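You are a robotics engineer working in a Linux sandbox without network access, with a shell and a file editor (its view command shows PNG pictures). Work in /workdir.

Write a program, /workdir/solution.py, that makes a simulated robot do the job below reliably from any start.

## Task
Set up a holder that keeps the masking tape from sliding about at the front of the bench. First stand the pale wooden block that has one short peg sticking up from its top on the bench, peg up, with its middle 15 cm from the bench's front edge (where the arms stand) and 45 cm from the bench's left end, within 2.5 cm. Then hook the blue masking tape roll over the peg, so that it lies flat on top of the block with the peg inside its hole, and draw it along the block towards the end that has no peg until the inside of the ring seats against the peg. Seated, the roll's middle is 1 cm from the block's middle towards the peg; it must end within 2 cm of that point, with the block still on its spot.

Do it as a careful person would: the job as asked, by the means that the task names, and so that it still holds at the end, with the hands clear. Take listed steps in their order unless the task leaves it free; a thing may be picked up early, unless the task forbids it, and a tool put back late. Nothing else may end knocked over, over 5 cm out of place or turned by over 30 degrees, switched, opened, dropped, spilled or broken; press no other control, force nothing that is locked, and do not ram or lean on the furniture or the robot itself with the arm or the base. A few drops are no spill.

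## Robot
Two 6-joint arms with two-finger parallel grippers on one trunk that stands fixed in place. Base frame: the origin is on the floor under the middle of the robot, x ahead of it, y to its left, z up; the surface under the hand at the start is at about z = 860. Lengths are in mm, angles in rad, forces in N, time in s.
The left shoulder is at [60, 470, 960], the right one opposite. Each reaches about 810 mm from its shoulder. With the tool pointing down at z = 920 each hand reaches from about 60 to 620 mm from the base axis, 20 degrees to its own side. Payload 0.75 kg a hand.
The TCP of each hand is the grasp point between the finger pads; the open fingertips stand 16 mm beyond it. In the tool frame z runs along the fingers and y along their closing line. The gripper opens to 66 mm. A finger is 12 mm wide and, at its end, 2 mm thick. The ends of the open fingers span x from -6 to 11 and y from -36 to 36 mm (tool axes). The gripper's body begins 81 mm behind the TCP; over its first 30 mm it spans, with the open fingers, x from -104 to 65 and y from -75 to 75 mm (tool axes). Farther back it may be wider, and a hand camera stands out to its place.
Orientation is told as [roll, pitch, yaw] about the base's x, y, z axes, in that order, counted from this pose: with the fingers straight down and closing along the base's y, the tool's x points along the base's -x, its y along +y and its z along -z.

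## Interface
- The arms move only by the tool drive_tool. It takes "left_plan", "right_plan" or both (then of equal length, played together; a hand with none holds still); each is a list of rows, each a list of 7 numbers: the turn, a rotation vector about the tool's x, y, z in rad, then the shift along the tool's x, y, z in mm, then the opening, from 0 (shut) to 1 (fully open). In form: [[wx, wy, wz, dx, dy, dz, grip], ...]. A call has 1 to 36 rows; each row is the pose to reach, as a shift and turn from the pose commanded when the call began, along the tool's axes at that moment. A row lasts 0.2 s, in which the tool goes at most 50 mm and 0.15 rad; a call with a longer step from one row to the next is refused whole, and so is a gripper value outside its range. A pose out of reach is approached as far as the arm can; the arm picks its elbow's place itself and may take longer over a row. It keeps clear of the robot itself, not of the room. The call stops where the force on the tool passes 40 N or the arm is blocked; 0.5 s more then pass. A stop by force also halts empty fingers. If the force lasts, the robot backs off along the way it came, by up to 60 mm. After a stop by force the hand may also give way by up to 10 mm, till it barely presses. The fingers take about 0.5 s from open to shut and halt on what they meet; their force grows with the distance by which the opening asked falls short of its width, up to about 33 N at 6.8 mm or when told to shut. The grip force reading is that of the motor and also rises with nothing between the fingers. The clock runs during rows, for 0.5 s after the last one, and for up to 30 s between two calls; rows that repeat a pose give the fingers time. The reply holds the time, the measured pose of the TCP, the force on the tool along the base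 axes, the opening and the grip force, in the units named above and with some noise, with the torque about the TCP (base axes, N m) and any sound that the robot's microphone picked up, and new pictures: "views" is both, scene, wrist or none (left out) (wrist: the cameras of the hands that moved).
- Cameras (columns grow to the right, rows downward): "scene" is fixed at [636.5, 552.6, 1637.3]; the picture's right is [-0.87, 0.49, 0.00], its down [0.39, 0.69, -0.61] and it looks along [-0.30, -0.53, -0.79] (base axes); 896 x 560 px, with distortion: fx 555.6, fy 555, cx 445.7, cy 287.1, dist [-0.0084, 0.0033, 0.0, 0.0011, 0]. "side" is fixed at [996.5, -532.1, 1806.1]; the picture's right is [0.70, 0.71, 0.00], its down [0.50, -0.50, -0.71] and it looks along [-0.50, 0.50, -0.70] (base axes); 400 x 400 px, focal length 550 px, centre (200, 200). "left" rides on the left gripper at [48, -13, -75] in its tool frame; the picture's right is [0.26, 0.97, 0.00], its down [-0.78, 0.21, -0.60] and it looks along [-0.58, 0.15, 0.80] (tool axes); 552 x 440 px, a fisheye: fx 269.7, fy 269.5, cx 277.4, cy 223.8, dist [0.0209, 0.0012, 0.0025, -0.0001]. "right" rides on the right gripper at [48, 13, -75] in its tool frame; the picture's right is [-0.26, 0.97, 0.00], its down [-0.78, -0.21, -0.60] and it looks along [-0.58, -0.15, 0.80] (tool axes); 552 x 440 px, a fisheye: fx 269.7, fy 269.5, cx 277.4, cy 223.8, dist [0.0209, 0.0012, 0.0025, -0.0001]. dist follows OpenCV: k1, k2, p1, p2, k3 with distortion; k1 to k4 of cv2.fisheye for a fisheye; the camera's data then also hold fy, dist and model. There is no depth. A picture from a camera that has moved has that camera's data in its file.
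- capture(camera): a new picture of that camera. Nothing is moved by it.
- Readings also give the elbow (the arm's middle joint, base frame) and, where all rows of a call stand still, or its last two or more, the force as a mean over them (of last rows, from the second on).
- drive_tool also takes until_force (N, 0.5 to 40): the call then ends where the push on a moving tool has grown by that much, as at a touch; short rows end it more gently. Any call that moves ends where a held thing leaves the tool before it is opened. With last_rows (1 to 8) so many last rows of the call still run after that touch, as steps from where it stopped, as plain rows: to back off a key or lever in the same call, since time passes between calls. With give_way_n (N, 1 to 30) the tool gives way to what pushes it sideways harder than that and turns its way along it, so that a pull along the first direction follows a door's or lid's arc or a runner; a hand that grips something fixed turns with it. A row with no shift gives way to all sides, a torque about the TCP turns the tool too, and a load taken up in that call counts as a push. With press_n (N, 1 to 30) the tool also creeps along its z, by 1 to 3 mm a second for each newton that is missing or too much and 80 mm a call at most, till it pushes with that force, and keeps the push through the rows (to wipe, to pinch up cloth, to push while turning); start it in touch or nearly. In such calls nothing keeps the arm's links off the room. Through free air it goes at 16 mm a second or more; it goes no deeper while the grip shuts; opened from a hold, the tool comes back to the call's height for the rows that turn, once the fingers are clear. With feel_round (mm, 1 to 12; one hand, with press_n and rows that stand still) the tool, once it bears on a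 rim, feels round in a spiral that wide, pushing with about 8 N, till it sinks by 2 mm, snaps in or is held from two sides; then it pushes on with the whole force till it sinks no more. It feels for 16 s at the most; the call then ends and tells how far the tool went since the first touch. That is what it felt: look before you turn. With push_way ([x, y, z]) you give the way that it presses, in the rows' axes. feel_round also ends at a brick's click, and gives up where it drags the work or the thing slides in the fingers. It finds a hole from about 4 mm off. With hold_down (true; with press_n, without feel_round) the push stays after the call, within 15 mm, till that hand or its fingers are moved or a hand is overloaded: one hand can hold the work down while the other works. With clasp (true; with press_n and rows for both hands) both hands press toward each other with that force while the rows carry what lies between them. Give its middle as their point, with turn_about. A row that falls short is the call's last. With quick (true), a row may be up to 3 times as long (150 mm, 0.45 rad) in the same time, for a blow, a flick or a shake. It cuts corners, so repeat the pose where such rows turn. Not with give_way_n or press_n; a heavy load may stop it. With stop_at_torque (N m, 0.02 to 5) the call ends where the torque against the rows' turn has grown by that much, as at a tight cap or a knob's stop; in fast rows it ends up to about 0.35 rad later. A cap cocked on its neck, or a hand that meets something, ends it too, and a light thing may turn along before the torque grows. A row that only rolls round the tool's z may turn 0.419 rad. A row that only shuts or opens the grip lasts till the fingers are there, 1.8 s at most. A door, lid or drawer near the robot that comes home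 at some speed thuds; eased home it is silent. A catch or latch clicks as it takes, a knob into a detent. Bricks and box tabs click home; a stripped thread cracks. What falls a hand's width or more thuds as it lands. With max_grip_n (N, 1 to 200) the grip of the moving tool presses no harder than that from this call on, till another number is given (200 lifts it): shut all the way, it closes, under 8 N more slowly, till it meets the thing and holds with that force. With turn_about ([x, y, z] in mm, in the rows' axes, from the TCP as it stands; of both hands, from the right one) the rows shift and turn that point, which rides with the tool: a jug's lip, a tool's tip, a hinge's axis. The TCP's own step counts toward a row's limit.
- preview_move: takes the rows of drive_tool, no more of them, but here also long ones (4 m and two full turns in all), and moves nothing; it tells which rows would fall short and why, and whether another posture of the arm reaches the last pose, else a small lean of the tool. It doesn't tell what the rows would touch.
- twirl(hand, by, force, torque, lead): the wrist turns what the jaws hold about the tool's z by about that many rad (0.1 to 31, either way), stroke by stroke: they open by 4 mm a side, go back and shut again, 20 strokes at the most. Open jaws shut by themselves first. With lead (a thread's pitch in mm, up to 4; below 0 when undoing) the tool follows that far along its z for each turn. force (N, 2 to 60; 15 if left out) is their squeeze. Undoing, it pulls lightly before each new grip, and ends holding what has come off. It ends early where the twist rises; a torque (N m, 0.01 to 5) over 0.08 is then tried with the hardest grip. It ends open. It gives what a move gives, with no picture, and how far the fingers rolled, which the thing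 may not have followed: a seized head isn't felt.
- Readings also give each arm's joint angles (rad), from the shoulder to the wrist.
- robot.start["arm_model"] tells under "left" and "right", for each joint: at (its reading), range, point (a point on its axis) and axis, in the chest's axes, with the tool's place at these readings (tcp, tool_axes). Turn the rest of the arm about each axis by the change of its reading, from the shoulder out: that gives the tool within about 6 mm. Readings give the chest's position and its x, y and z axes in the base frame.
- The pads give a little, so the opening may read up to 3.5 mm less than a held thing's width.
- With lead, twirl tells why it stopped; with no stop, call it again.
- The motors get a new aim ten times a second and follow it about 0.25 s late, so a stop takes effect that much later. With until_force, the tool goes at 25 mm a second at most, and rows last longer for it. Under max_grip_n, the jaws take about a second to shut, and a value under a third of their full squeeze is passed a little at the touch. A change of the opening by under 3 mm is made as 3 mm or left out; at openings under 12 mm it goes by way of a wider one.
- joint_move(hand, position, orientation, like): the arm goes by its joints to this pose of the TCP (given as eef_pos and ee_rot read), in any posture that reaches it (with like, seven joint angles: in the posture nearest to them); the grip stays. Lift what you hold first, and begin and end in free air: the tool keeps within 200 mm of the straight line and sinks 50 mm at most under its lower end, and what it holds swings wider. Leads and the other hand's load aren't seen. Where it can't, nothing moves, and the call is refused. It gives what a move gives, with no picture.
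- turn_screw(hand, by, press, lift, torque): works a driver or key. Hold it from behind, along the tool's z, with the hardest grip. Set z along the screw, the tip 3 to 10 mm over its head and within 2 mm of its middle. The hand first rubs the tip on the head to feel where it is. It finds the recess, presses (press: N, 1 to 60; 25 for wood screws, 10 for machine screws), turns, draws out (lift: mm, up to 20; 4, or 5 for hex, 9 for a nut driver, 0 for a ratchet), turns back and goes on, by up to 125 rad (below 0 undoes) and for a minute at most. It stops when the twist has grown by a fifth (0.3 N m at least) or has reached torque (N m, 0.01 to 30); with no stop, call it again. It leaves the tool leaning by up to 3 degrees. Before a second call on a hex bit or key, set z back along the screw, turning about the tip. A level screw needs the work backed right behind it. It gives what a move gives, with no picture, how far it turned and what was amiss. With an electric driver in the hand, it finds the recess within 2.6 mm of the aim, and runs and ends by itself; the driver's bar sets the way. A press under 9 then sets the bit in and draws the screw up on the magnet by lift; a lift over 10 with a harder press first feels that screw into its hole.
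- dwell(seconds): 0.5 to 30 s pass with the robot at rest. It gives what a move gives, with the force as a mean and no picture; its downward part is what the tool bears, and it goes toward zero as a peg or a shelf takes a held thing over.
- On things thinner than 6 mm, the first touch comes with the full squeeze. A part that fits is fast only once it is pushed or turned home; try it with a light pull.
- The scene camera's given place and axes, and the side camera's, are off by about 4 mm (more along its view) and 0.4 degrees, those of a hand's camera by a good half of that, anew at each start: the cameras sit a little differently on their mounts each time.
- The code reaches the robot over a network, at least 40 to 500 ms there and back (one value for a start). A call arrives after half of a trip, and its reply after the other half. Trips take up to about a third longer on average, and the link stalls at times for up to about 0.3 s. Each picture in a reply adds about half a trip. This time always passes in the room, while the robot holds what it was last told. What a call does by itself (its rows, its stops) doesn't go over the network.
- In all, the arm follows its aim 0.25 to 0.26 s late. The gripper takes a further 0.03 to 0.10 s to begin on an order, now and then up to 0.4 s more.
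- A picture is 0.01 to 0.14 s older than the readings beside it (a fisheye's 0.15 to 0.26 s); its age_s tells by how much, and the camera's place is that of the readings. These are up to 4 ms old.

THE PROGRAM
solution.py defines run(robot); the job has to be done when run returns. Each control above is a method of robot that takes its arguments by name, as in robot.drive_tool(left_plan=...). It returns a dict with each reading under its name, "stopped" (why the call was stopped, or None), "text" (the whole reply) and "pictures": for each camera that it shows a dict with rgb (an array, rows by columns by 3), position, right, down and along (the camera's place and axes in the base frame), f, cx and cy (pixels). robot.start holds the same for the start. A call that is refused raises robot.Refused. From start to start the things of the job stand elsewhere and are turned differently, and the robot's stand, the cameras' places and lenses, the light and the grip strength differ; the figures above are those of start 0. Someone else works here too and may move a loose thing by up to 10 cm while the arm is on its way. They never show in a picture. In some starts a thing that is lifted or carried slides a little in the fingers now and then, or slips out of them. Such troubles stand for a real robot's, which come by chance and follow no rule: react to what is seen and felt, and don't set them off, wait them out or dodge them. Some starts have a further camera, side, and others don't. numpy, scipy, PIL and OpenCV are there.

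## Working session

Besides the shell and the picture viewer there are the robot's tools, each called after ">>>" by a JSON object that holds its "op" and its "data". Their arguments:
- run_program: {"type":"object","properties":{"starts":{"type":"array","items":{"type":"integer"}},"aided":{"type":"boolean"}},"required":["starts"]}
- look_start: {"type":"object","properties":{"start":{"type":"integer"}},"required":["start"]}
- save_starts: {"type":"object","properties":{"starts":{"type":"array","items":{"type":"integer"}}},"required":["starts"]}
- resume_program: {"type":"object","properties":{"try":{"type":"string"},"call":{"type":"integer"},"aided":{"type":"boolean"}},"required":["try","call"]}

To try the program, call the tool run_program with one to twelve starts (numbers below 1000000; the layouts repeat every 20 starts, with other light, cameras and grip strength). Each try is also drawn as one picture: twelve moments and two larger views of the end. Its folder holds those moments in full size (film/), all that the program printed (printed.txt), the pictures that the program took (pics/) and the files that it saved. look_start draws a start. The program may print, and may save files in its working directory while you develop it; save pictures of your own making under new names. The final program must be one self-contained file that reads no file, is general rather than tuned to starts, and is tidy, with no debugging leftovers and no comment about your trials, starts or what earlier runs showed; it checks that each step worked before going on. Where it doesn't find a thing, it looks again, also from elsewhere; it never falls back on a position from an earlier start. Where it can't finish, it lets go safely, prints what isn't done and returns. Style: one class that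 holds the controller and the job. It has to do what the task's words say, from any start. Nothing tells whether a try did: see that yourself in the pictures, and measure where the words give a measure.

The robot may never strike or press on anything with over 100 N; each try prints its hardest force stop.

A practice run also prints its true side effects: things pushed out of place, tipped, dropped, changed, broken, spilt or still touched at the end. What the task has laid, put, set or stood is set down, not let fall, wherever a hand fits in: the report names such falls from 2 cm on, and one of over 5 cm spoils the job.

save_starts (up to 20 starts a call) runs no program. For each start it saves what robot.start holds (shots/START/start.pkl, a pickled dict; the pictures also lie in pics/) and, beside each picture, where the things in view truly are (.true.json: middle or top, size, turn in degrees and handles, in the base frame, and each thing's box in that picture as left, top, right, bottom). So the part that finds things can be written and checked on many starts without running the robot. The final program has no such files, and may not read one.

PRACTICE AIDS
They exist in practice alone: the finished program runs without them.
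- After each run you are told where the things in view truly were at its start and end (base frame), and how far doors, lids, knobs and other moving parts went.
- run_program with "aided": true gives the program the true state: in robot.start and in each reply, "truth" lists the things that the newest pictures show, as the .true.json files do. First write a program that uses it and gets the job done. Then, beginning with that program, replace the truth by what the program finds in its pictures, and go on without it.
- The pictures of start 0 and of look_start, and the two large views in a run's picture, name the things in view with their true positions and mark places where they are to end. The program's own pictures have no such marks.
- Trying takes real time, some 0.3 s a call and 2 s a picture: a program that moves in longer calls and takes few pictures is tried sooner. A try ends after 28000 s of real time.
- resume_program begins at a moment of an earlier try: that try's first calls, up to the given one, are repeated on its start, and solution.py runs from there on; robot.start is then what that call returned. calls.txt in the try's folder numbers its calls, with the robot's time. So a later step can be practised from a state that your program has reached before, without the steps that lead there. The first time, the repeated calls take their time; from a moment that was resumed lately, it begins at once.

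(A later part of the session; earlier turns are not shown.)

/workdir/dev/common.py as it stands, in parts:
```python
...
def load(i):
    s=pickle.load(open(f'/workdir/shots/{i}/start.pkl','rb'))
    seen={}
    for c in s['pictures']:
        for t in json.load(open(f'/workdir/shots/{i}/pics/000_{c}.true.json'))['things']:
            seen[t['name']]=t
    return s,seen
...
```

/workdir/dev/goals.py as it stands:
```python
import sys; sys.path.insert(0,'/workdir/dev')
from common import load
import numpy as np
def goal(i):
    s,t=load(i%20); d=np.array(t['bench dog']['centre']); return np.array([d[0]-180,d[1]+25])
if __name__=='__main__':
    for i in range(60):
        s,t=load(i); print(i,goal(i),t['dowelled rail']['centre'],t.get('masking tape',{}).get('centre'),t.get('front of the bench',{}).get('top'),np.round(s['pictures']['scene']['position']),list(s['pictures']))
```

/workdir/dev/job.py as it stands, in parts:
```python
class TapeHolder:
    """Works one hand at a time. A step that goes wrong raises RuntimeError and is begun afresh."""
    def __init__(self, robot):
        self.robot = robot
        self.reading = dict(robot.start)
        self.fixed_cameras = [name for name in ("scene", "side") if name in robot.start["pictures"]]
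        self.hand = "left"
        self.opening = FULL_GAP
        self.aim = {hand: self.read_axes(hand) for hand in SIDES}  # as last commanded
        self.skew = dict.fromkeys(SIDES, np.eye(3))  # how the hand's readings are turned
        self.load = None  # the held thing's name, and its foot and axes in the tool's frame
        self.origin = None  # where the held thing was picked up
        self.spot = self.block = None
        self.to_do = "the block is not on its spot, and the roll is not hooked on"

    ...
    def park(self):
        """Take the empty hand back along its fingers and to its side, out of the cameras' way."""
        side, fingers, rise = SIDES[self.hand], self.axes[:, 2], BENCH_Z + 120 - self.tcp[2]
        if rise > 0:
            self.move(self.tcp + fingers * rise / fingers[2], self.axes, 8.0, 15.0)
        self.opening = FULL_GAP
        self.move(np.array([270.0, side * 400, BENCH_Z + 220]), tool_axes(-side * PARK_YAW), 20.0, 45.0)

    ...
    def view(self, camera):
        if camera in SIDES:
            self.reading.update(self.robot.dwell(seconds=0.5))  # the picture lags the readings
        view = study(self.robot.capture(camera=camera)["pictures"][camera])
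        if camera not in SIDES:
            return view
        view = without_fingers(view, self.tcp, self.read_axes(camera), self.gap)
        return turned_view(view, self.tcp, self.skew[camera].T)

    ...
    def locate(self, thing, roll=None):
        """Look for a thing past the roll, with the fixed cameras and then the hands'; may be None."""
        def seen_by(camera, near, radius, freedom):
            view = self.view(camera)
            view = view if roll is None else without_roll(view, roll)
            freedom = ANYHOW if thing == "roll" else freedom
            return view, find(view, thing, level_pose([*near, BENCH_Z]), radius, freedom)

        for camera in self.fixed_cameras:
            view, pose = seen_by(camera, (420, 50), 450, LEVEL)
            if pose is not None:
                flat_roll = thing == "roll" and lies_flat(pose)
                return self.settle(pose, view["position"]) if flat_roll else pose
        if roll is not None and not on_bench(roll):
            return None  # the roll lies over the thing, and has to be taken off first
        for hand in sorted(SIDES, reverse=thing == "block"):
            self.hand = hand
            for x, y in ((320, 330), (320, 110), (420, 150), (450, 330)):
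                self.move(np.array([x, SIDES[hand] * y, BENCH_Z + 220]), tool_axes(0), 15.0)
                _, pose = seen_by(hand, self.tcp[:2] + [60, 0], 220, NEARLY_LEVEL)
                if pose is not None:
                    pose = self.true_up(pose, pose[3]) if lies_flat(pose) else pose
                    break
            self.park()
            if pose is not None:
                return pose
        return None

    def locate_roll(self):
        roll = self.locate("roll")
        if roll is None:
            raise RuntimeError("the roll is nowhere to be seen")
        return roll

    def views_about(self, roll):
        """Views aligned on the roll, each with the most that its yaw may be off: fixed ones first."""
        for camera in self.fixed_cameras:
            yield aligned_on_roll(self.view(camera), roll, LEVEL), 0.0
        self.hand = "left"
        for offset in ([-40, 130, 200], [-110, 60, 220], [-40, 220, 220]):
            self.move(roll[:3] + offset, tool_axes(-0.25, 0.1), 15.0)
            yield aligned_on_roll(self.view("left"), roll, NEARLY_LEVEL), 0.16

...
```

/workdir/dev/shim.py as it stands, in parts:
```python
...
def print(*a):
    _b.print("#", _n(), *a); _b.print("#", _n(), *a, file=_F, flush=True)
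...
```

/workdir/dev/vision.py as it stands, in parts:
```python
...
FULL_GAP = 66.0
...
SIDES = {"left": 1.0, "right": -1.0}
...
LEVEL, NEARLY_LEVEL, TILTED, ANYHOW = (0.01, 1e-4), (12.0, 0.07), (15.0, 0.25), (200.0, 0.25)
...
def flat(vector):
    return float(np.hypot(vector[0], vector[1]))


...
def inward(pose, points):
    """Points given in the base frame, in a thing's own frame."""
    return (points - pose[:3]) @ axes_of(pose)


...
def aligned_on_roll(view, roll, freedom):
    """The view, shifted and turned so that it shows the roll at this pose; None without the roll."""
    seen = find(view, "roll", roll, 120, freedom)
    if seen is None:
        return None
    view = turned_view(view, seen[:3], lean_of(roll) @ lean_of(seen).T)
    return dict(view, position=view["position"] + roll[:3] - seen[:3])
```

```bash
cd /workdir; python - <<'E'
p='dev/job.py'
s=open(p).read()
def rep(a,b):
    global s
    assert s.count(a)==1,a
    s=s.replace(a,b)
rep('''        self.hand = "left"
        self.opening = FULL_GAP
        self.aim =''','''        self.eyes = {}  # the fixed cameras' places, corrected so that they agree with each other
        self.hand = "left"
        self.opening = FULL_GAP
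        self.aim =''')
rep('''        if camera not in SIDES:
            return view
''','''        if camera not in SIDES:
            return dict(view, position=self.eyes.get(camera, view["position"]))
''')
rep('''        for camera in self.fixed_cameras:
            view, pose = seen_by''','''        for camera in sorted(self.fixed_cameras, key=lambda name: name not in self.eyes):
            view, pose = seen_by''')
rep('''            yield aligned_on_roll(self.view(camera), roll, LEVEL), 0.0
''','''            view = aligned_on_roll(self.view(camera), roll, LEVEL)
            if view is not None:
                self.eyes[camera] = view["position"]
            yield view, 0.0
''')
rep('''                self.park()
                along = inward(front''','''                self.park()
                if flat(self.locate_roll() - roll) > 8:
                    raise RuntimeError("the roll has been moved")
                along = inward(front''')
open(p,'w').write(s)
E
cat > dev/noside.py <<'E'

# ---- dev: cameras knocked out, by layout ----
_init = TapeHolder.__init__
def __init(self, robot):
    _init(self, robot)
    x = [round(t["centre"][0]) for t in robot.start["truth"] if t["name"] == "masking tape"][0]
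    self._mode = {560: "noside", 469: "noside", 570: "noside+blind", 403: "noside", 325: "sceneblock", 511: "sceneroll"}.get(x, "noside")
    print("mode", self._mode)
    if "noside" in self._mode: self.fixed_cameras = ["scene"]
    self._blind = {"roll", "block"} if "blind" in self._mode else set()
    global _MODE; _MODE = self._mode
TapeHolder.__init__ = __init
_find = find
def find(view, thing, *a, **k):
    if view["dark"].shape[1] > 800 and _MODE == "scene" + thing and (thing == "block" or not _MOVED): return None
    return _find(view, thing, *a, **k)
_MOVED = []
_hook = TapeHolder.hook_roll
def __hook(self, roll):
    _hook(self, roll); _MOVED.append(1)
TapeHolder.hook_roll = __hook
_locate = TapeHolder.locate
def __locate(self, thing, roll=None):
    if thing in self._blind:
        self._blind.discard(thing); keep, self.fixed_cameras = self.fixed_cameras, []
        try:
            out = _locate(self, thing, roll); print("hand search", thing, None if out is None else np.round(out, 2)); return out
        finally: self.fixed_cameras = keep
    return _locate(self, thing, roll)
TapeHolder.locate = __locate
_fs = TapeHolder.find_spot
def __fs(self, roll):
    out = _fs(self, roll); print("spot", np.round(out[:2]), "roll", np.round(roll[:2]), {k: np.round(v - self.robot.start["pictures"][k]["position"], 1) for k, v in self.eyes.items()}); return out
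TapeHolder.find_spot = __fs
E
cat dev/vision.py dev/job.py dev/shim.py dev/noside.py > solution.py; python -B -c "import ast;ast.parse(open('solution.py').read())"; python - <<'E'
import json
print(json.load(open('/workdir/shots/0/pics/000_scene.true.json'))[:2] if True else '')
E
```

```text
Traceback (most recent call last):
  File "<stdin>", line 2, in <module>
KeyError: slice(None, 2, None)
```

>>> {"op": "run_program", "data": {"starts": [26,36,20,25,31,33], "aided": true}}

```text
start 26: the program ran to its end; ended at 198 s after 154 calls; force stops 0; side effects: none; picture: runs/018_start26/film.png
truly, at the start (base frame, mm): dowelled rail middle [516.0, -23.0, 880.0], turned -90.0 degrees; front of the bench top [450.0, -450.0, 860.0], turned -90.0 degrees; masking tape middle [560.0, 279.0, 872.0], turned 95.0 degrees; oil dish middle [660.0, -603.0, 875.0], turned -82.0 degrees; dowel peg middle [516.0, -63.0, 900.0], slid to 0.0 (shut 0.0, open 18.0); sanding block middle [675.0, -498.0, 875.0], turned -19.0 degrees; pegged walnut rail middle [702.0, -828.0, 871.0], turned 7.0 degrees; pegged pine rail middle [742.0, -733.0, 871.0], turned -6.0 degrees; wax tin lid middle [670.0, -940.0, 883.0], turned -80.0 degrees; bench dog middle [650.0, 75.0, 886.0], turned -90.0 degrees; wax tin middle [670.0, -940.0, 872.0], turned -80.0 degrees
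truly, at the end (base frame, mm): dowelled rail middle [475.0, 103.0, 880.0], turned -90.0 degrees; front of the bench top [450.0, -450.0, 860.0], turned -90.0 degrees; masking tape middle [476.0, 95.0, 912.0], turned 44.0 degrees; dowel peg middle [475.0, 63.0, 900.0], slid to 0.0 (shut 0.0, open 18.0)
truly, parts that move: dowel peg slides from 0 (shut) to 18 (open) mm: 0 at the start, 0 to 0 on the way, 0 at the end; top drawer unit drawer slides from 0 (shut) to 445 (open) mm: 0 at the start, 0 to 0 on the way, 0 at the end; second drawer unit drawer slides from 0 (shut) to 445 (open) mm: 0 at the start, 0 to 0 on the way, 0 at the end
# 0 mode noside
# 9 spot [483.  89.] roll [570. 265.] {'scene': array([-0.1,  0.5, -0. ])}
> slide_block #10 left [482.31 -29.99 860.    -1.58   0.     0.  ]
# 13 Looking again, as the right hand does not see the block.
< holder play 20.7 way 20.8
< holder play 0.2 way 0.2
# 154 Done: the block is on its spot and the roll is seated against the peg.
calls 154 time 197.5

start 36: the program ran to its end; ended at 193 s after 140 calls; force stops 0; side effects: none; picture: runs/018_start36/film.png
truly, at the start (base frame, mm): dowelled rail middle [394.0, -132.0, 880.0], turned -90.0 degrees; front of the bench top [450.0, -500.0, 860.0], turned -90.0 degrees; masking tape middle [469.0, 259.0, 872.0], turned 172.0 degrees; dowel peg middle [394.0, -172.0, 900.0], slid to 0.0 (shut 0.0, open 18.0); pine lid panel middle [610.0, -175.0, 868.0], turned -90.0 degrees
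truly, at the end (base frame, mm): dowelled rail middle [471.0, 41.0, 880.0], turned -89.0 degrees; front of the bench top [450.0, -500.0, 860.0], turned -90.0 degrees; masking tape middle [470.0, 33.0, 912.0], turned 116.0 degrees; sanding block middle [580.0, -515.0, 875.0], turned -19.0 degrees; walnut panel middle [605.0, -365.0, 868.0], turned -90.0 degrees; oil dish middle [565.0, -620.0, 875.0], turned -82.0 degrees
truly, parts that move: dowel peg slides from 0 (shut) to 18 (open) mm: 0 at the start, 0 to 0 on the way, 0 at the end; top drawer unit drawer slides from 0 (shut) to 445 (open) mm: 0 at the start, 0 to 0 on the way, 0 at the end; second drawer unit drawer slides from 0 (shut) to 445 (open) mm: 0 at the start, 0 to 0 on the way, 0 at the end
# 0 mode noside
# 5 spot [469.  48.] roll [467. 260.] {'scene': array([-0.1,  0.2, -0. ])}
< holder play 21.9 way 22.3
< holder play 0.4 way 0.4
# 140 Done: the block is on its spot and the roll is seated against the peg.
calls 140 time 192.8

start 20: the program ran to its end; ended at 214 s after 193 calls; force stops 0; side effects: none; picture: runs/018_start20/film.png
truly, at the start (base frame, mm): dowelled rail middle [456.0, -132.0, 880.0], turned -90.0 degrees; front of the bench top [450.0, -450.0, 860.0], turned -90.0 degrees; masking tape middle [570.0, 314.0, 872.0], turned -14.0 degrees; bench dog middle [650.0, 75.0, 886.0], turned -90.0 degrees; oil dish middle [701.0, -580.0, 875.0], turned -82.0 degrees; dowel peg middle [456.0, -172.0, 900.0], slid to 0.0 (shut 0.0, open 18.0); wax tin lid middle [670.0, -940.0, 883.0], turned -80.0 degrees; wax tin middle [670.0, -940.0, 872.0], turned -80.0 degrees; pegged walnut rail middle [743.0, -785.0, 871.0], turned 7.0 degrees
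truly, at the end (base frame, mm): dowelled rail middle [472.0, 95.0, 880.0], turned -89.0 degrees; front of the bench top [450.0, -450.0, 860.0], turned -90.0 degrees; masking tape middle [475.0, 88.0, 912.0], turned -63.0 degrees; dowel peg middle [473.0, 55.0, 900.0], slid to 0.0 (shut 0.0, open 18.0)
truly, parts that move: dowel peg slides from 0 (shut) to 18 (open) mm: 0 at the start, 0 to 0 on the way, 0 at the end; top drawer unit drawer slides from 0 (shut) to 445 (open) mm: 0 at the start, 0 to 0 on the way, 0 at the end; second drawer unit drawer slides from 0 (shut) to 445 (open) mm: 0 at the start, 0 to 0 on the way, 0 at the end
# 0 mode noside+blind
# 6 hand search roll [565.32 301.1  854.46  -0.     0.     0.  ]
# 8 spot [471.  80.] roll [565. 301.] {'scene': array([ -2. , -16.8,   0. ])}
# 15 hand search block [ 454.65 -133.69  854.93   -1.63    0.      0.  ]
< holder play 21.6 way 21.6
< holder play -0.7 way -0.7
# 193 Done: the block is on its spot and the roll is seated against the peg.
calls 193 time 214.0

start 25: the program ran to its end; ended at 165 s after 142 calls; force stops 0; side effects: none; picture: runs/018_start25/film.png
truly, at the start (base frame, mm): dowelled rail middle [389.0, -258.0, 880.0], turned -90.0 degrees; front of the bench top [450.0, -550.0, 860.0], turned -90.0 degrees; masking tape middle [403.0, 226.0, 872.0], turned -117.0 degrees; dowel peg middle [389.0, -298.0, 900.0], slid to 0.0 (shut 0.0, open 18.0); bench dog middle [650.0, -25.0, 886.0], turned -90.0 degrees
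truly, at the end (base frame, mm): dowelled rail middle [467.0, 5.0, 880.0], turned -91.0 degrees; front of the bench top [450.0, -550.0, 860.0], turned -90.0 degrees; masking tape middle [462.0, -2.0, 912.0], turned -171.0 degrees
truly, parts that move: dowel peg slides from 0 (shut) to 18 (open) mm: 0 at the start, 0 to 0 on the way, 0 at the end; top drawer unit drawer slides from 0 (shut) to 445 (open) mm: 0 at the start, 0 to 0 on the way, 0 at the end; second drawer unit drawer slides from 0 (shut) to 445 (open) mm: 0 at the start, 0 to 0 on the way, 0 at the end
# 0 mode noside
# 9 spot [475.   4.] roll [405. 231.] {'scene': array([-0.4,  0. ,  0. ])}
< holder play 19.5 way 20.1
< holder play -0.5 way -0.0
# 142 Done: the block is on its spot and the roll is seated against the peg.
calls 142 time 164.6

start 31: the program ran to its end; ended at 170 s after 158 calls; force stops 0; side effects: none; picture: runs/018_start31/film.png
truly, at the start (base frame, mm): dowelled rail middle [442.0, -188.0, 880.0], turned -90.0 degrees; front of the bench top [350.0, -500.0, 860.0], turned -90.0 degrees; masking tape middle [325.0, 242.0, 872.0], turned 85.0 degrees; dowel peg middle [442.0, -228.0, 900.0], slid to 0.0 (shut 0.0, open 18.0); bench dog middle [550.0, 25.0, 886.0], turned -90.0 degrees; pine lid panel middle [605.0, -115.0, 868.0], turned -90.0 degrees; walnut panel middle [600.0, -305.0, 868.0], turned -90.0 degrees
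truly, at the end (base frame, mm): dowelled rail middle [364.0, 58.0, 880.0], turned -91.0 degrees; front of the bench top [350.0, -500.0, 860.0], turned -90.0 degrees; masking tape middle [363.0, 50.0, 912.0], turned 27.0 degrees; sanding block middle [575.0, -455.0, 875.0], turned -19.0 degrees; oil dish middle [560.0, -560.0, 875.0], turned -82.0 degrees; walnut panel middle [600.0, -305.0, 868.0], turned -90.0 degrees; dowel peg middle [364.0, 18.0, 900.0], slid to 0.0 (shut 0.0, open 18.0)
truly, parts that move: dowel peg slides from 0 (shut) to 18 (open) mm: 0 at the start, 0 to 0 on the way, 0 at the end
# 0 mode sceneblock
# 6 spot [364.  50.] roll [321. 240.] {'scene': array([-0.1, -0.2,  0. ]), 'side': array([ 2.2, -7.3,  0. ])}
  # 66 STOPPED stopped in row 5 (left hand): the held thing left the tool; the commanded pose is now the measured one
# 66 Looking again, as the roll slipped out of the fingers.
< holder play 22.2 way 22.2
< holder play -0.4 way -0.4
# 158 Done: the block is on its spot and the roll is seated against the peg.
calls 158 time 170.1

start 33: the program ran to its end; ended at 144 s after 136 calls; force stops 0; side effects: none; picture: runs/018_start33/film.png
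truly, at the start (base frame, mm): dowelled rail middle [413.0, 17.0, 880.0], turned -90.0 degrees; front of the bench top [450.0, -500.0, 860.0], turned -90.0 degrees; masking tape middle [511.0, 329.0, 872.0], turned -174.0 degrees; dowel peg middle [413.0, -23.0, 900.0], slid to 0.0 (shut 0.0, open 18.0); bench dog middle [650.0, 25.0, 886.0], turned -90.0 degrees
truly, at the end (base frame, mm): dowelled rail middle [470.0, 54.0, 880.0], turned -89.0 degrees; front of the bench top [450.0, -500.0, 860.0], turned -90.0 degrees; masking tape middle [466.0, 46.0, 912.0], turned 132.0 degrees
truly, parts that move: dowel peg slides from 0 (shut) to 18 (open) mm: 0 at the start, 0 to 0 on the way, 0 at the end; top drawer unit drawer slides from 0 (shut) to 445 (open) mm: 0 at the start, 0 to 0 on the way, 0 at the end
# 0 mode sceneroll
# 7 spot [466.  55.] roll [508. 334.] {'side': array([-0.2,  0.3,  0. ])}
< holder play 23.2 way 23.3
< holder play -0.0 way 0.2
# 136 Done: the block is on its spot and the roll is seated against the peg.
calls 136 time 144.4
```

```bash
cd /workdir; cat dev/vision.py dev/job.py > solution.py; python -B -c "import solution"; cp solution.py dev/old/solution_019.py; diff dev/old/solution_015.py solution.py; grep -n -i -E "truth|open\(|pickle|debug|trial|start [0-9]" solution.py; md5sum solution.py
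```

```text
468a469
>         self.eyes = {}  # the fixed cameras' places, corrected so that they agree with each other
590c591
<             return view
---
>             return dict(view, position=self.eyes.get(camera, view["position"]))
644c645
<         for camera in self.fixed_cameras:
---
>         for camera in sorted(self.fixed_cameras, key=lambda name: name not in self.eyes):
673c674,677
<             yield aligned_on_roll(self.view(camera), roll, LEVEL), 0.0
---
>             view = aligned_on_roll(self.view(camera), roll, LEVEL)
>             if view is not None:
>                 self.eyes[camera] = view["position"]
>             yield view, 0.0
689a694,695
>                 if flat(self.locate_roll() - roll) > 8:
>                     raise RuntimeError("the roll has been moved")
917c923
<         for attempt in range(16):
---
>         for attempt in range(24):
395:        def misses(trial):
396:            return np.sum((project(view, outward(trial, points)) - found) * normals, 1)
ac4ccadcadc3e2a17d6e6475fc76e073  solution.py
```

>>> {"op": "run_program", "data": {"starts": [7300,7301,7302,7303,7304,7305,7306,7307,7308,7309]}}

```text
start 7300: the program ran to its end; ended at 228 s after 175 calls; force stops 0; side effects: none; picture: runs/019_start7300/film.png
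truly, at the start (base frame, mm): dowelled rail middle [456.0, -132.0, 880.0], turned -90.0 degrees; front of the bench top [450.0, -450.0, 860.0], turned -90.0 degrees; masking tape middle [570.0, 314.0, 872.0], turned -14.0 degrees; dowel peg middle [456.0, -172.0, 900.0], slid to 0.0 (shut 0.0, open 18.0); bench dog middle [650.0, 75.0, 886.0], turned -90.0 degrees; pine lid panel middle [746.0, -125.0, 868.0], turned -90.0 degrees
truly, at the end (base frame, mm): dowelled rail middle [469.0, 92.0, 880.0], turned -90.0 degrees; front of the bench top [450.0, -450.0, 860.0], turned -90.0 degrees; masking tape middle [469.0, 85.0, 912.0], turned -72.0 degrees; dowel peg middle [469.0, 52.0, 900.0], slid to 0.0 (shut 0.0, open 18.0)
truly, parts that move: dowel peg slides from 0 (shut) to 18 (open) mm: 0 at the start, 0 to 0 on the way, 0 at the end; top drawer unit drawer slides from 0 (shut) to 445 (open) mm: 0 at the start, 0 to 0 on the way, 0 at the end; second drawer unit drawer slides from 0 (shut) to 445 (open) mm: 0 at the start, 0 to 0 on the way, 0 at the end
Done: the block is on its spot and the roll is seated against the peg.

start 7301: the program ran to its end; ended at 241 s after 200 calls; force stops 0; side effects: none; picture: runs/019_start7301/film.png
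truly, at the start (base frame, mm): dowelled rail middle [354.0, -218.0, 880.0], turned -90.0 degrees; front of the bench top [400.0, -500.0, 860.0], turned -90.0 degrees; masking tape middle [436.0, 247.0, 872.0], turned -89.0 degrees; dowel peg middle [354.0, -258.0, 900.0], slid to 0.0 (shut 0.0, open 18.0); bench dog middle [600.0, 25.0, 886.0], turned -90.0 degrees; pine lid panel middle [551.0, -175.0, 868.0], turned -90.0 degrees; walnut panel middle [546.0, -365.0, 868.0], turned -90.0 degrees
truly, at the end (base frame, mm): dowelled rail middle [417.0, 62.0, 880.0], turned -89.0 degrees; front of the bench top [400.0, -500.0, 860.0], turned -90.0 degrees; masking tape middle [414.0, 54.0, 912.0], turned -137.0 degrees; sanding block middle [521.0, -515.0, 875.0], turned -19.0 degrees; walnut panel middle [546.0, -365.0, 868.0], turned -90.0 degrees; oil dish middle [506.0, -620.0, 875.0], turned -82.0 degrees; pine lid panel middle [551.0, -175.0, 868.0], turned -90.0 degrees; oil brush middle [624.0, -560.0, 868.0], turned 85.0 degrees
truly, parts that move: dowel peg slides from 0 (shut) to 18 (open) mm: 0 at the start, 0 to 0 on the way, 0 at the end; top drawer unit drawer slides from 0 (shut) to 445 (open) mm: 0 at the start, 0 to 0 on the way, 0 at the end
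Looking again, as the block slipped out of the fingers.
Done: the block is on its spot and the roll is seated against the peg.

start 7302: the program ran to its end; ended at 206 s after 167 calls; force stops 0; side effects: none; picture: runs/019_start7302/film.png
truly, at the start (base frame, mm): dowelled rail middle [343.0, -187.0, 880.0], turned -90.0 degrees; front of the bench top [400.0, -550.0, 860.0], turned -90.0 degrees; masking tape middle [377.0, 217.0, 872.0], turned 1.0 degrees; dowel peg middle [343.0, -227.0, 900.0], slid to 0.0 (shut 0.0, open 18.0); bench dog middle [600.0, -25.0, 886.0], turned -90.0 degrees; pine lid panel middle [546.0, -225.0, 868.0], turned -90.0 degrees; walnut panel middle [541.0, -415.0, 868.0], turned -90.0 degrees
truly, at the end (base frame, mm): dowelled rail middle [422.0, 3.0, 880.0], turned -91.0 degrees; front of the bench top [400.0, -550.0, 860.0], turned -90.0 degrees; masking tape middle [417.0, -5.0, 912.0], turned -58.0 degrees; walnut panel middle [541.0, -415.0, 868.0], turned -90.0 degrees; sanding block middle [516.0, -565.0, 875.0], turned -19.0 degrees; pine lid panel middle [546.0, -225.0, 868.0], turned -90.0 degrees; oil dish middle [501.0, -670.0, 875.0], turned -82.0 degrees; dowel peg middle [422.0, -37.0, 900.0], slid to 0.0 (shut 0.0, open 18.0)
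truly, parts that move: dowel peg slides from 0 (shut) to 18 (open) mm: 0 at the start, 0 to 0 on the way, 0 at the end; top drawer unit drawer slides from 0 (shut) to 445 (open) mm: 0 at the start, 0 to 0 on the way, 0 at the end
Looking again, as the block slipped out of the fingers.
Done: the block is on its spot and the roll is seated against the peg.

start 7303: the program ran to its end; ended at 194 s after 132 calls; force stops 0; side effects: none; picture: runs/019_start7303/film.png
truly, at the start (base frame, mm): dowelled rail middle [414.0, -96.0, 880.0], turned -90.0 degrees; front of the bench top [400.0, -500.0, 860.0], turned -90.0 degrees; masking tape middle [348.0, 333.0, 872.0], turned -134.0 degrees; dowel peg middle [414.0, -136.0, 900.0], slid to 0.0 (shut 0.0, open 18.0); pine lid panel middle [560.0, -175.0, 868.0], turned -90.0 degrees; bench dog middle [600.0, 25.0, 886.0], turned -90.0 degrees; walnut panel middle [555.0, -365.0, 868.0], turned -90.0 degrees
truly, at the end (base frame, mm): dowelled rail middle [422.0, 45.0, 880.0], turned -91.0 degrees; front of the bench top [400.0, -500.0, 860.0], turned -90.0 degrees; masking tape middle [421.0, 38.0, 912.0], turned 171.0 degrees; sanding block middle [530.0, -515.0, 875.0], turned -19.0 degrees; walnut panel middle [555.0, -365.0, 868.0], turned -90.0 degrees; oil dish middle [515.0, -620.0, 875.0], turned -82.0 degrees; pine lid panel middle [560.0, -175.0, 868.0], turned -90.0 degrees
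truly, parts that move: dowel peg slides from 0 (shut) to 18 (open) mm: 0 at the start, 0 to 0 on the way, 0 at the end; top drawer unit drawer slides from 0 (shut) to 445 (open) mm: 0 at the start, 0 to 0 on the way, 0 at the end; second drawer unit drawer slides from 0 (shut) to 445 (open) mm: 0 at the start, 0 to 0 on the way, 0 at the end
Done: the block is on its spot and the roll is seated against the peg.

start 7304: the program ran to its end; ended at 159 s after 134 calls; force stops 0; side effects: none; picture: runs/019_start7304/film.png
truly, at the start (base frame, mm): dowelled rail middle [465.0, -143.0, 880.0], turned -90.0 degrees; front of the bench top [400.0, -500.0, 860.0], turned -90.0 degrees; masking tape middle [412.0, 274.0, 872.0], turned -49.0 degrees; dowel peg middle [465.0, -183.0, 900.0], slid to 0.0 (shut 0.0, open 18.0); bench dog middle [600.0, 25.0, 886.0], turned -90.0 degrees; pine lid panel middle [655.0, -112.0, 868.0], turned -90.0 degrees
truly, at the end (base frame, mm): dowelled rail middle [419.0, 56.0, 880.0], turned -90.0 degrees; front of the bench top [400.0, -500.0, 860.0], turned -90.0 degrees; masking tape middle [423.0, 49.0, 912.0], turned -96.0 degrees; sanding block middle [625.0, -452.0, 875.0], turned -19.0 degrees; oil dish middle [610.0, -557.0, 875.0], turned -82.0 degrees; walnut panel middle [650.0, -312.0, 868.0], turned -90.0 degrees
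truly, parts that move: dowel peg slides from 0 (shut) to 18 (open) mm: 0 at the start, 0 to 0 on the way, 0 at the end; top drawer unit drawer slides from 0 (shut) to 445 (open) mm: 0 at the start, 0 to 0 on the way, 0 at the end
Done: the block is on its spot and the roll is seated against the peg.

start 7305: the program ran to its end; ended at 284 s after 254 calls; force stops 0; side effects: none; picture: runs/019_start7305/film.png
truly, at the start (base frame, mm): dowelled rail middle [389.0, -258.0, 880.0], turned -90.0 degrees; front of the bench top [450.0, -550.0, 860.0], turned -90.0 degrees; masking tape middle [403.0, 226.0, 872.0], turned -117.0 degrees; dowel peg middle [389.0, -298.0, 900.0], slid to 0.0 (shut 0.0, open 18.0); bench dog middle [650.0, -25.0, 886.0], turned -90.0 degrees; pine lid panel middle [705.0, -257.0, 868.0], turned -90.0 degrees
truly, at the end (base frame, mm): dowelled rail middle [471.0, 0.0, 880.0], turned -90.0 degrees; front of the bench top [450.0, -550.0, 860.0], turned -90.0 degrees; masking tape middle [467.0, -7.0, 912.0], turned -168.0 degrees
truly, parts that move: dowel peg slides from 0 (shut) to 18 (open) mm: 0 at the start, 0 to 0 on the way, 0 at the end; top drawer unit drawer slides from 0 (shut) to 445 (open) mm: 0 at the start, 0 to 0 on the way, 0 at the end; second drawer unit drawer slides from 0 (shut) to 445 (open) mm: 0 at the start, 0 to 0 on the way, 0 at the end
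Looking again, as the block has been moved.
Looking again, as the block slipped out of the fingers.
Looking again, as the roll slipped out of the fingers.
Done: the block is on its spot and the roll is seated against the peg.

start 7306: the program ran to its end; ended at 287 s after 212 calls; force stops 0; side effects: none; picture: runs/019_start7306/film.png
truly, at the start (base frame, mm): dowelled rail middle [516.0, -23.0, 880.0], turned -90.0 degrees; front of the bench top [450.0, -450.0, 860.0], turned -90.0 degrees; masking tape middle [560.0, 279.0, 872.0], turned 96.0 degrees; dowel peg middle [516.0, -63.0, 900.0], slid to 0.0 (shut 0.0, open 18.0); bench dog middle [650.0, 75.0, 886.0], turned -90.0 degrees
truly, at the end (base frame, mm): dowelled rail middle [473.0, 105.0, 880.0], turned -90.0 degrees; front of the bench top [450.0, -450.0, 860.0], turned -90.0 degrees; masking tape middle [471.0, 97.0, 912.0], turned 41.0 degrees; dowel peg middle [473.0, 65.0, 900.0], slid to 0.0 (shut 0.0, open 18.0)
truly, parts that move: dowel peg slides from 0 (shut) to 18 (open) mm: 0 at the start, 0 to 0 on the way, 0 at the end; top drawer unit drawer slides from 0 (shut) to 445 (open) mm: 0 at the start, 0 to 0 on the way, 0 at the end; second drawer unit drawer slides from 0 (shut) to 445 (open) mm: 0 at the start, 0 to 0 on the way, 0 at the end
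Looking again, as the block has been moved.
Looking again, as the block slipped out of the fingers.
Done: the block is on its spot and the roll is seated against the peg.

start 7307: the program ran to its end; ended at 143 s after 132 calls; force stops 0; side effects: none; picture: runs/019_start7307/film.png
truly, at the start (base frame, mm): dowelled rail middle [362.0, -86.0, 880.0], turned -90.0 degrees; masking tape middle [412.0, 290.0, 872.0], turned 70.0 degrees; dowel peg middle [362.0, -126.0, 900.0], slid to 0.0 (shut 0.0, open 18.0); pine lid panel middle [604.0, -175.0, 868.0], turned -90.0 degrees; bench dog middle [650.0, 25.0, 886.0], turned -90.0 degrees; walnut panel middle [599.0, -365.0, 868.0], turned -90.0 degrees
truly, at the end (base frame, mm): dowelled rail middle [469.0, 53.0, 880.0], turned -91.0 degrees; front of the bench top [450.0, -500.0, 860.0], turned -90.0 degrees; masking tape middle [469.0, 45.0, 912.0], turned 18.0 degrees; sanding block middle [574.0, -515.0, 875.0], turned -19.0 degrees; walnut panel middle [599.0, -365.0, 868.0], turned -90.0 degrees; oil dish middle [559.0, -620.0, 875.0], turned -82.0 degrees
truly, parts that move: dowel peg slides from 0 (shut) to 18 (open) mm: 0 at the start, 0 to 0 on the way, 0 at the end; top drawer unit drawer slides from 0 (shut) to 445 (open) mm: 0 at the start, 0 to 0 on the way, 0 at the end; second drawer unit drawer slides from 0 (shut) to 445 (open) mm: 0 at the start, 0 to 0 on the way, 0 at the end
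Done: the block is on its spot and the roll is seated against the peg.

start 7308: the program ran to its end; ended at 227 s after 187 calls; force stops 0; side effects: none; picture: runs/019_start7308/film.png
truly, at the start (base frame, mm): dowelled rail middle [401.0, -224.0, 880.0], turned -90.0 degrees; front of the bench top [450.0, -550.0, 860.0], turned -90.0 degrees; masking tape middle [473.0, 152.0, 872.0], turned 85.0 degrees; dowel peg middle [401.0, -264.0, 900.0], slid to 0.0 (shut 0.0, open 18.0); bench dog middle [650.0, -25.0, 886.0], turned -90.0 degrees; pine lid panel middle [705.0, -253.0, 868.0], turned -90.0 degrees
truly, at the end (base frame, mm): dowelled rail middle [471.0, -2.0, 880.0], turned -90.0 degrees; front of the bench top [450.0, -550.0, 860.0], turned -90.0 degrees; masking tape middle [469.0, -9.0, 912.0], turned 37.0 degrees
truly, parts that move: dowel peg slides from 0 (shut) to 18 (open) mm: 0 at the start, 0 to 0 on the way, 0 at the end; top drawer unit drawer slides from 0 (shut) to 445 (open) mm: 0 at the start, 0 to 0 on the way, 0 at the end; second drawer unit drawer slides from 0 (shut) to 445 (open) mm: 0 at the start, 0 to 0 on the way, 0 at the end
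Looking again, as the block has been moved.
Done: the block is on its spot and the roll is seated against the peg.

start 7309: the program ran to its end; ended at 169 s after 150 calls; force stops 0; side effects: none; picture: runs/019_start7309/film.png
truly, at the start (base frame, mm): dowelled rail middle [308.0, -96.0, 880.0], turned -90.0 degrees; front of the bench top [400.0, -500.0, 860.0], turned -90.0 degrees; masking tape middle [375.0, 345.0, 872.0], turned 163.0 degrees; dowel peg middle [308.0, -136.0, 900.0], slid to 0.0 (shut 0.0, open 18.0); pine lid panel middle [554.0, -175.0, 868.0], turned -90.0 degrees; bench dog middle [600.0, 25.0, 886.0], turned -90.0 degrees; walnut panel middle [549.0, -365.0, 868.0], turned -90.0 degrees
truly, at the end (base frame, mm): dowelled rail middle [423.0, 46.0, 880.0], turned -90.0 degrees; front of the bench top [400.0, -500.0, 860.0], turned -90.0 degrees; masking tape middle [422.0, 38.0, 912.0], turned 108.0 degrees; sanding block middle [524.0, -515.0, 875.0], turned -19.0 degrees; walnut panel middle [549.0, -365.0, 868.0], turned -90.0 degrees; oil dish middle [509.0, -620.0, 875.0], turned -82.0 degrees; pine lid panel middle [554.0, -175.0, 868.0], turned -90.0 degrees
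truly, parts that move: dowel peg slides from 0 (shut) to 18 (open) mm: 0 at the start, 0 to 0 on the way, 0 at the end; top drawer unit drawer slides from 0 (shut) to 445 (open) mm: 0 at the start, 0 to 0 on the way, 0 at the end
Looking again, as the block has been moved.
Done: the block is on its spot and the roll is seated against the peg.
```

```bash
cd /workdir/dev; cat t14.py | head -50; cat > t20.py <<'E'
import sys,json,glob,cv2,numpy as np
sys.path.insert(0,'/workdir'); sys.dont_write_bytecode=True
import solution as S
np.set_printoptions(suppress=True,precision=1,linewidth=200)
def load(f):
    j=json.load(open(f[:-4]+'.json')); j={k:(np.array(v) if isinstance(v,list) else v) for k,v in j.items()}
    j['rgb']=cv2.imread(f)[...,::-1].copy(); return j
print(json.load(open('/workdir/runs/019_start7301/pics/003_scene.json')))
E
python t20.py; ls /workdir/runs/019_start7301/pics/*.png /workdir/runs/015_start161/pics/*.png | xargs -n1 basename | tr '\n' ' '
```

```text
import sys; sys.path.insert(0,'/tmp')
from prog import *
from common import load
from goals import goal
np.set_printoptions(suppress=True,linewidth=200,precision=1)
for i in range(int(sys.argv[1]),int(sys.argv[2])):
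    s,t=load(i); V={c:study(s['pictures'][c]) for c in ('scene','side') if c in s['pictures']}
    tr=np.array(t['masking tape']['centre']); g=goal(i)
    roll=find(V['scene'],'roll',level_pose([420,50,860]),450,LEVEL)
    blk=find(V['scene'],'block',level_pose([420,50,860]),450,LEVEL)
    if roll is None or blk is None: print(i,'hidden'); continue
    tb=np.array(t['dowelled rail']['centre'])
    # offset of the scene frame at the goal: where the scene camera would put a block top at the goal
    off=(blk[:2]-tb[:2]+roll[:2]-tr[:2])/2
    front=None; out=[]
    for c in V:
        v=aligned_on_roll(V[c],roll,LEVEL)
        if v is None: out.append(f'{c} noroll'); continue
        if front is None: front=find_bench_edge(v,(300,50),300,200,np.pi,0.16)
        if front is None: out.append(f'{c} nofront'); continue
        end=find_bench_edge(v,(front[0]+200,500),190,300,front[3]-np.pi/2,0.0)
        if end is None: out.append(f'{c} noend'); continue
        span=-inward(end,roll[:3])[0]
        spot=outward(front,[-FROM_FRONT,inward(front,roll[:3])[1]+FROM_LEFT-span,0])
        out.append(f'{c} {spot[:2]-off-g}')
    print(i,*out)
{'position': [612.0, -558.2, 1500.7], 'right': [0.8415, 0.5403, 0.0], 'down': [0.3549, -0.5527, -0.7541], 'along': [-0.4074, 0.6345, -0.6568], 'f': 639.3, 'cx': 445.7, 'cy': 287.1, 'fy': 638.6, 'dist': [-0.0084, 0.0033, 0.0, 0.0011, 0], 'model': 'radial', 'age_s': 0.044}
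000_left.png 000_right.png 000_scene.png 000_side.png 003_scene.png 004_scene.png 005_side.png 006_scene.png 011_right.png 015_scene.png 016_scene.png 021_right.png 025_right.png 034_right.png 039_right.png 044_right.png 058_right.png 066_scene.png 067_scene.png 071_left.png 076_left.png 085_left.png 090_left.png 095_left.png 097_left.png 102_left.png 118_left.png 124_scene.png 127_left.png 137_left.png 147_left.png 150_left.png 153_left.png 157_left.png 160_left.png 163_left.png 173_left.png 176_scene.png 000_left.png 000_right.png 000_scene.png 000_side.png 003_scene.png 004_scene.png 005_side.png 006_scene.png 007_scene.png 011_right.png 014_right.png 024_right.png 029_right.png 034_right.png 050_right.png 058_scene.png 059_scene.png 063_left.png 067_left.png 077_left.png 086_scene.png 087_scene.png 091_left.png 095_left.png 105_left.png 109_left.png 114_left.png 126_left.png 132_scene.png 133_scene.png 138_left.png 143_left.png 152_left.png 157_left.png 161_left.png 163_left.png 168_left.png 182_left.png 188_scene.png 192_left.png 197_left.png 204_left.png 207_left.png 211_left.png 214_left.png 217_left.png 227_left.png 229_scene.png 
```

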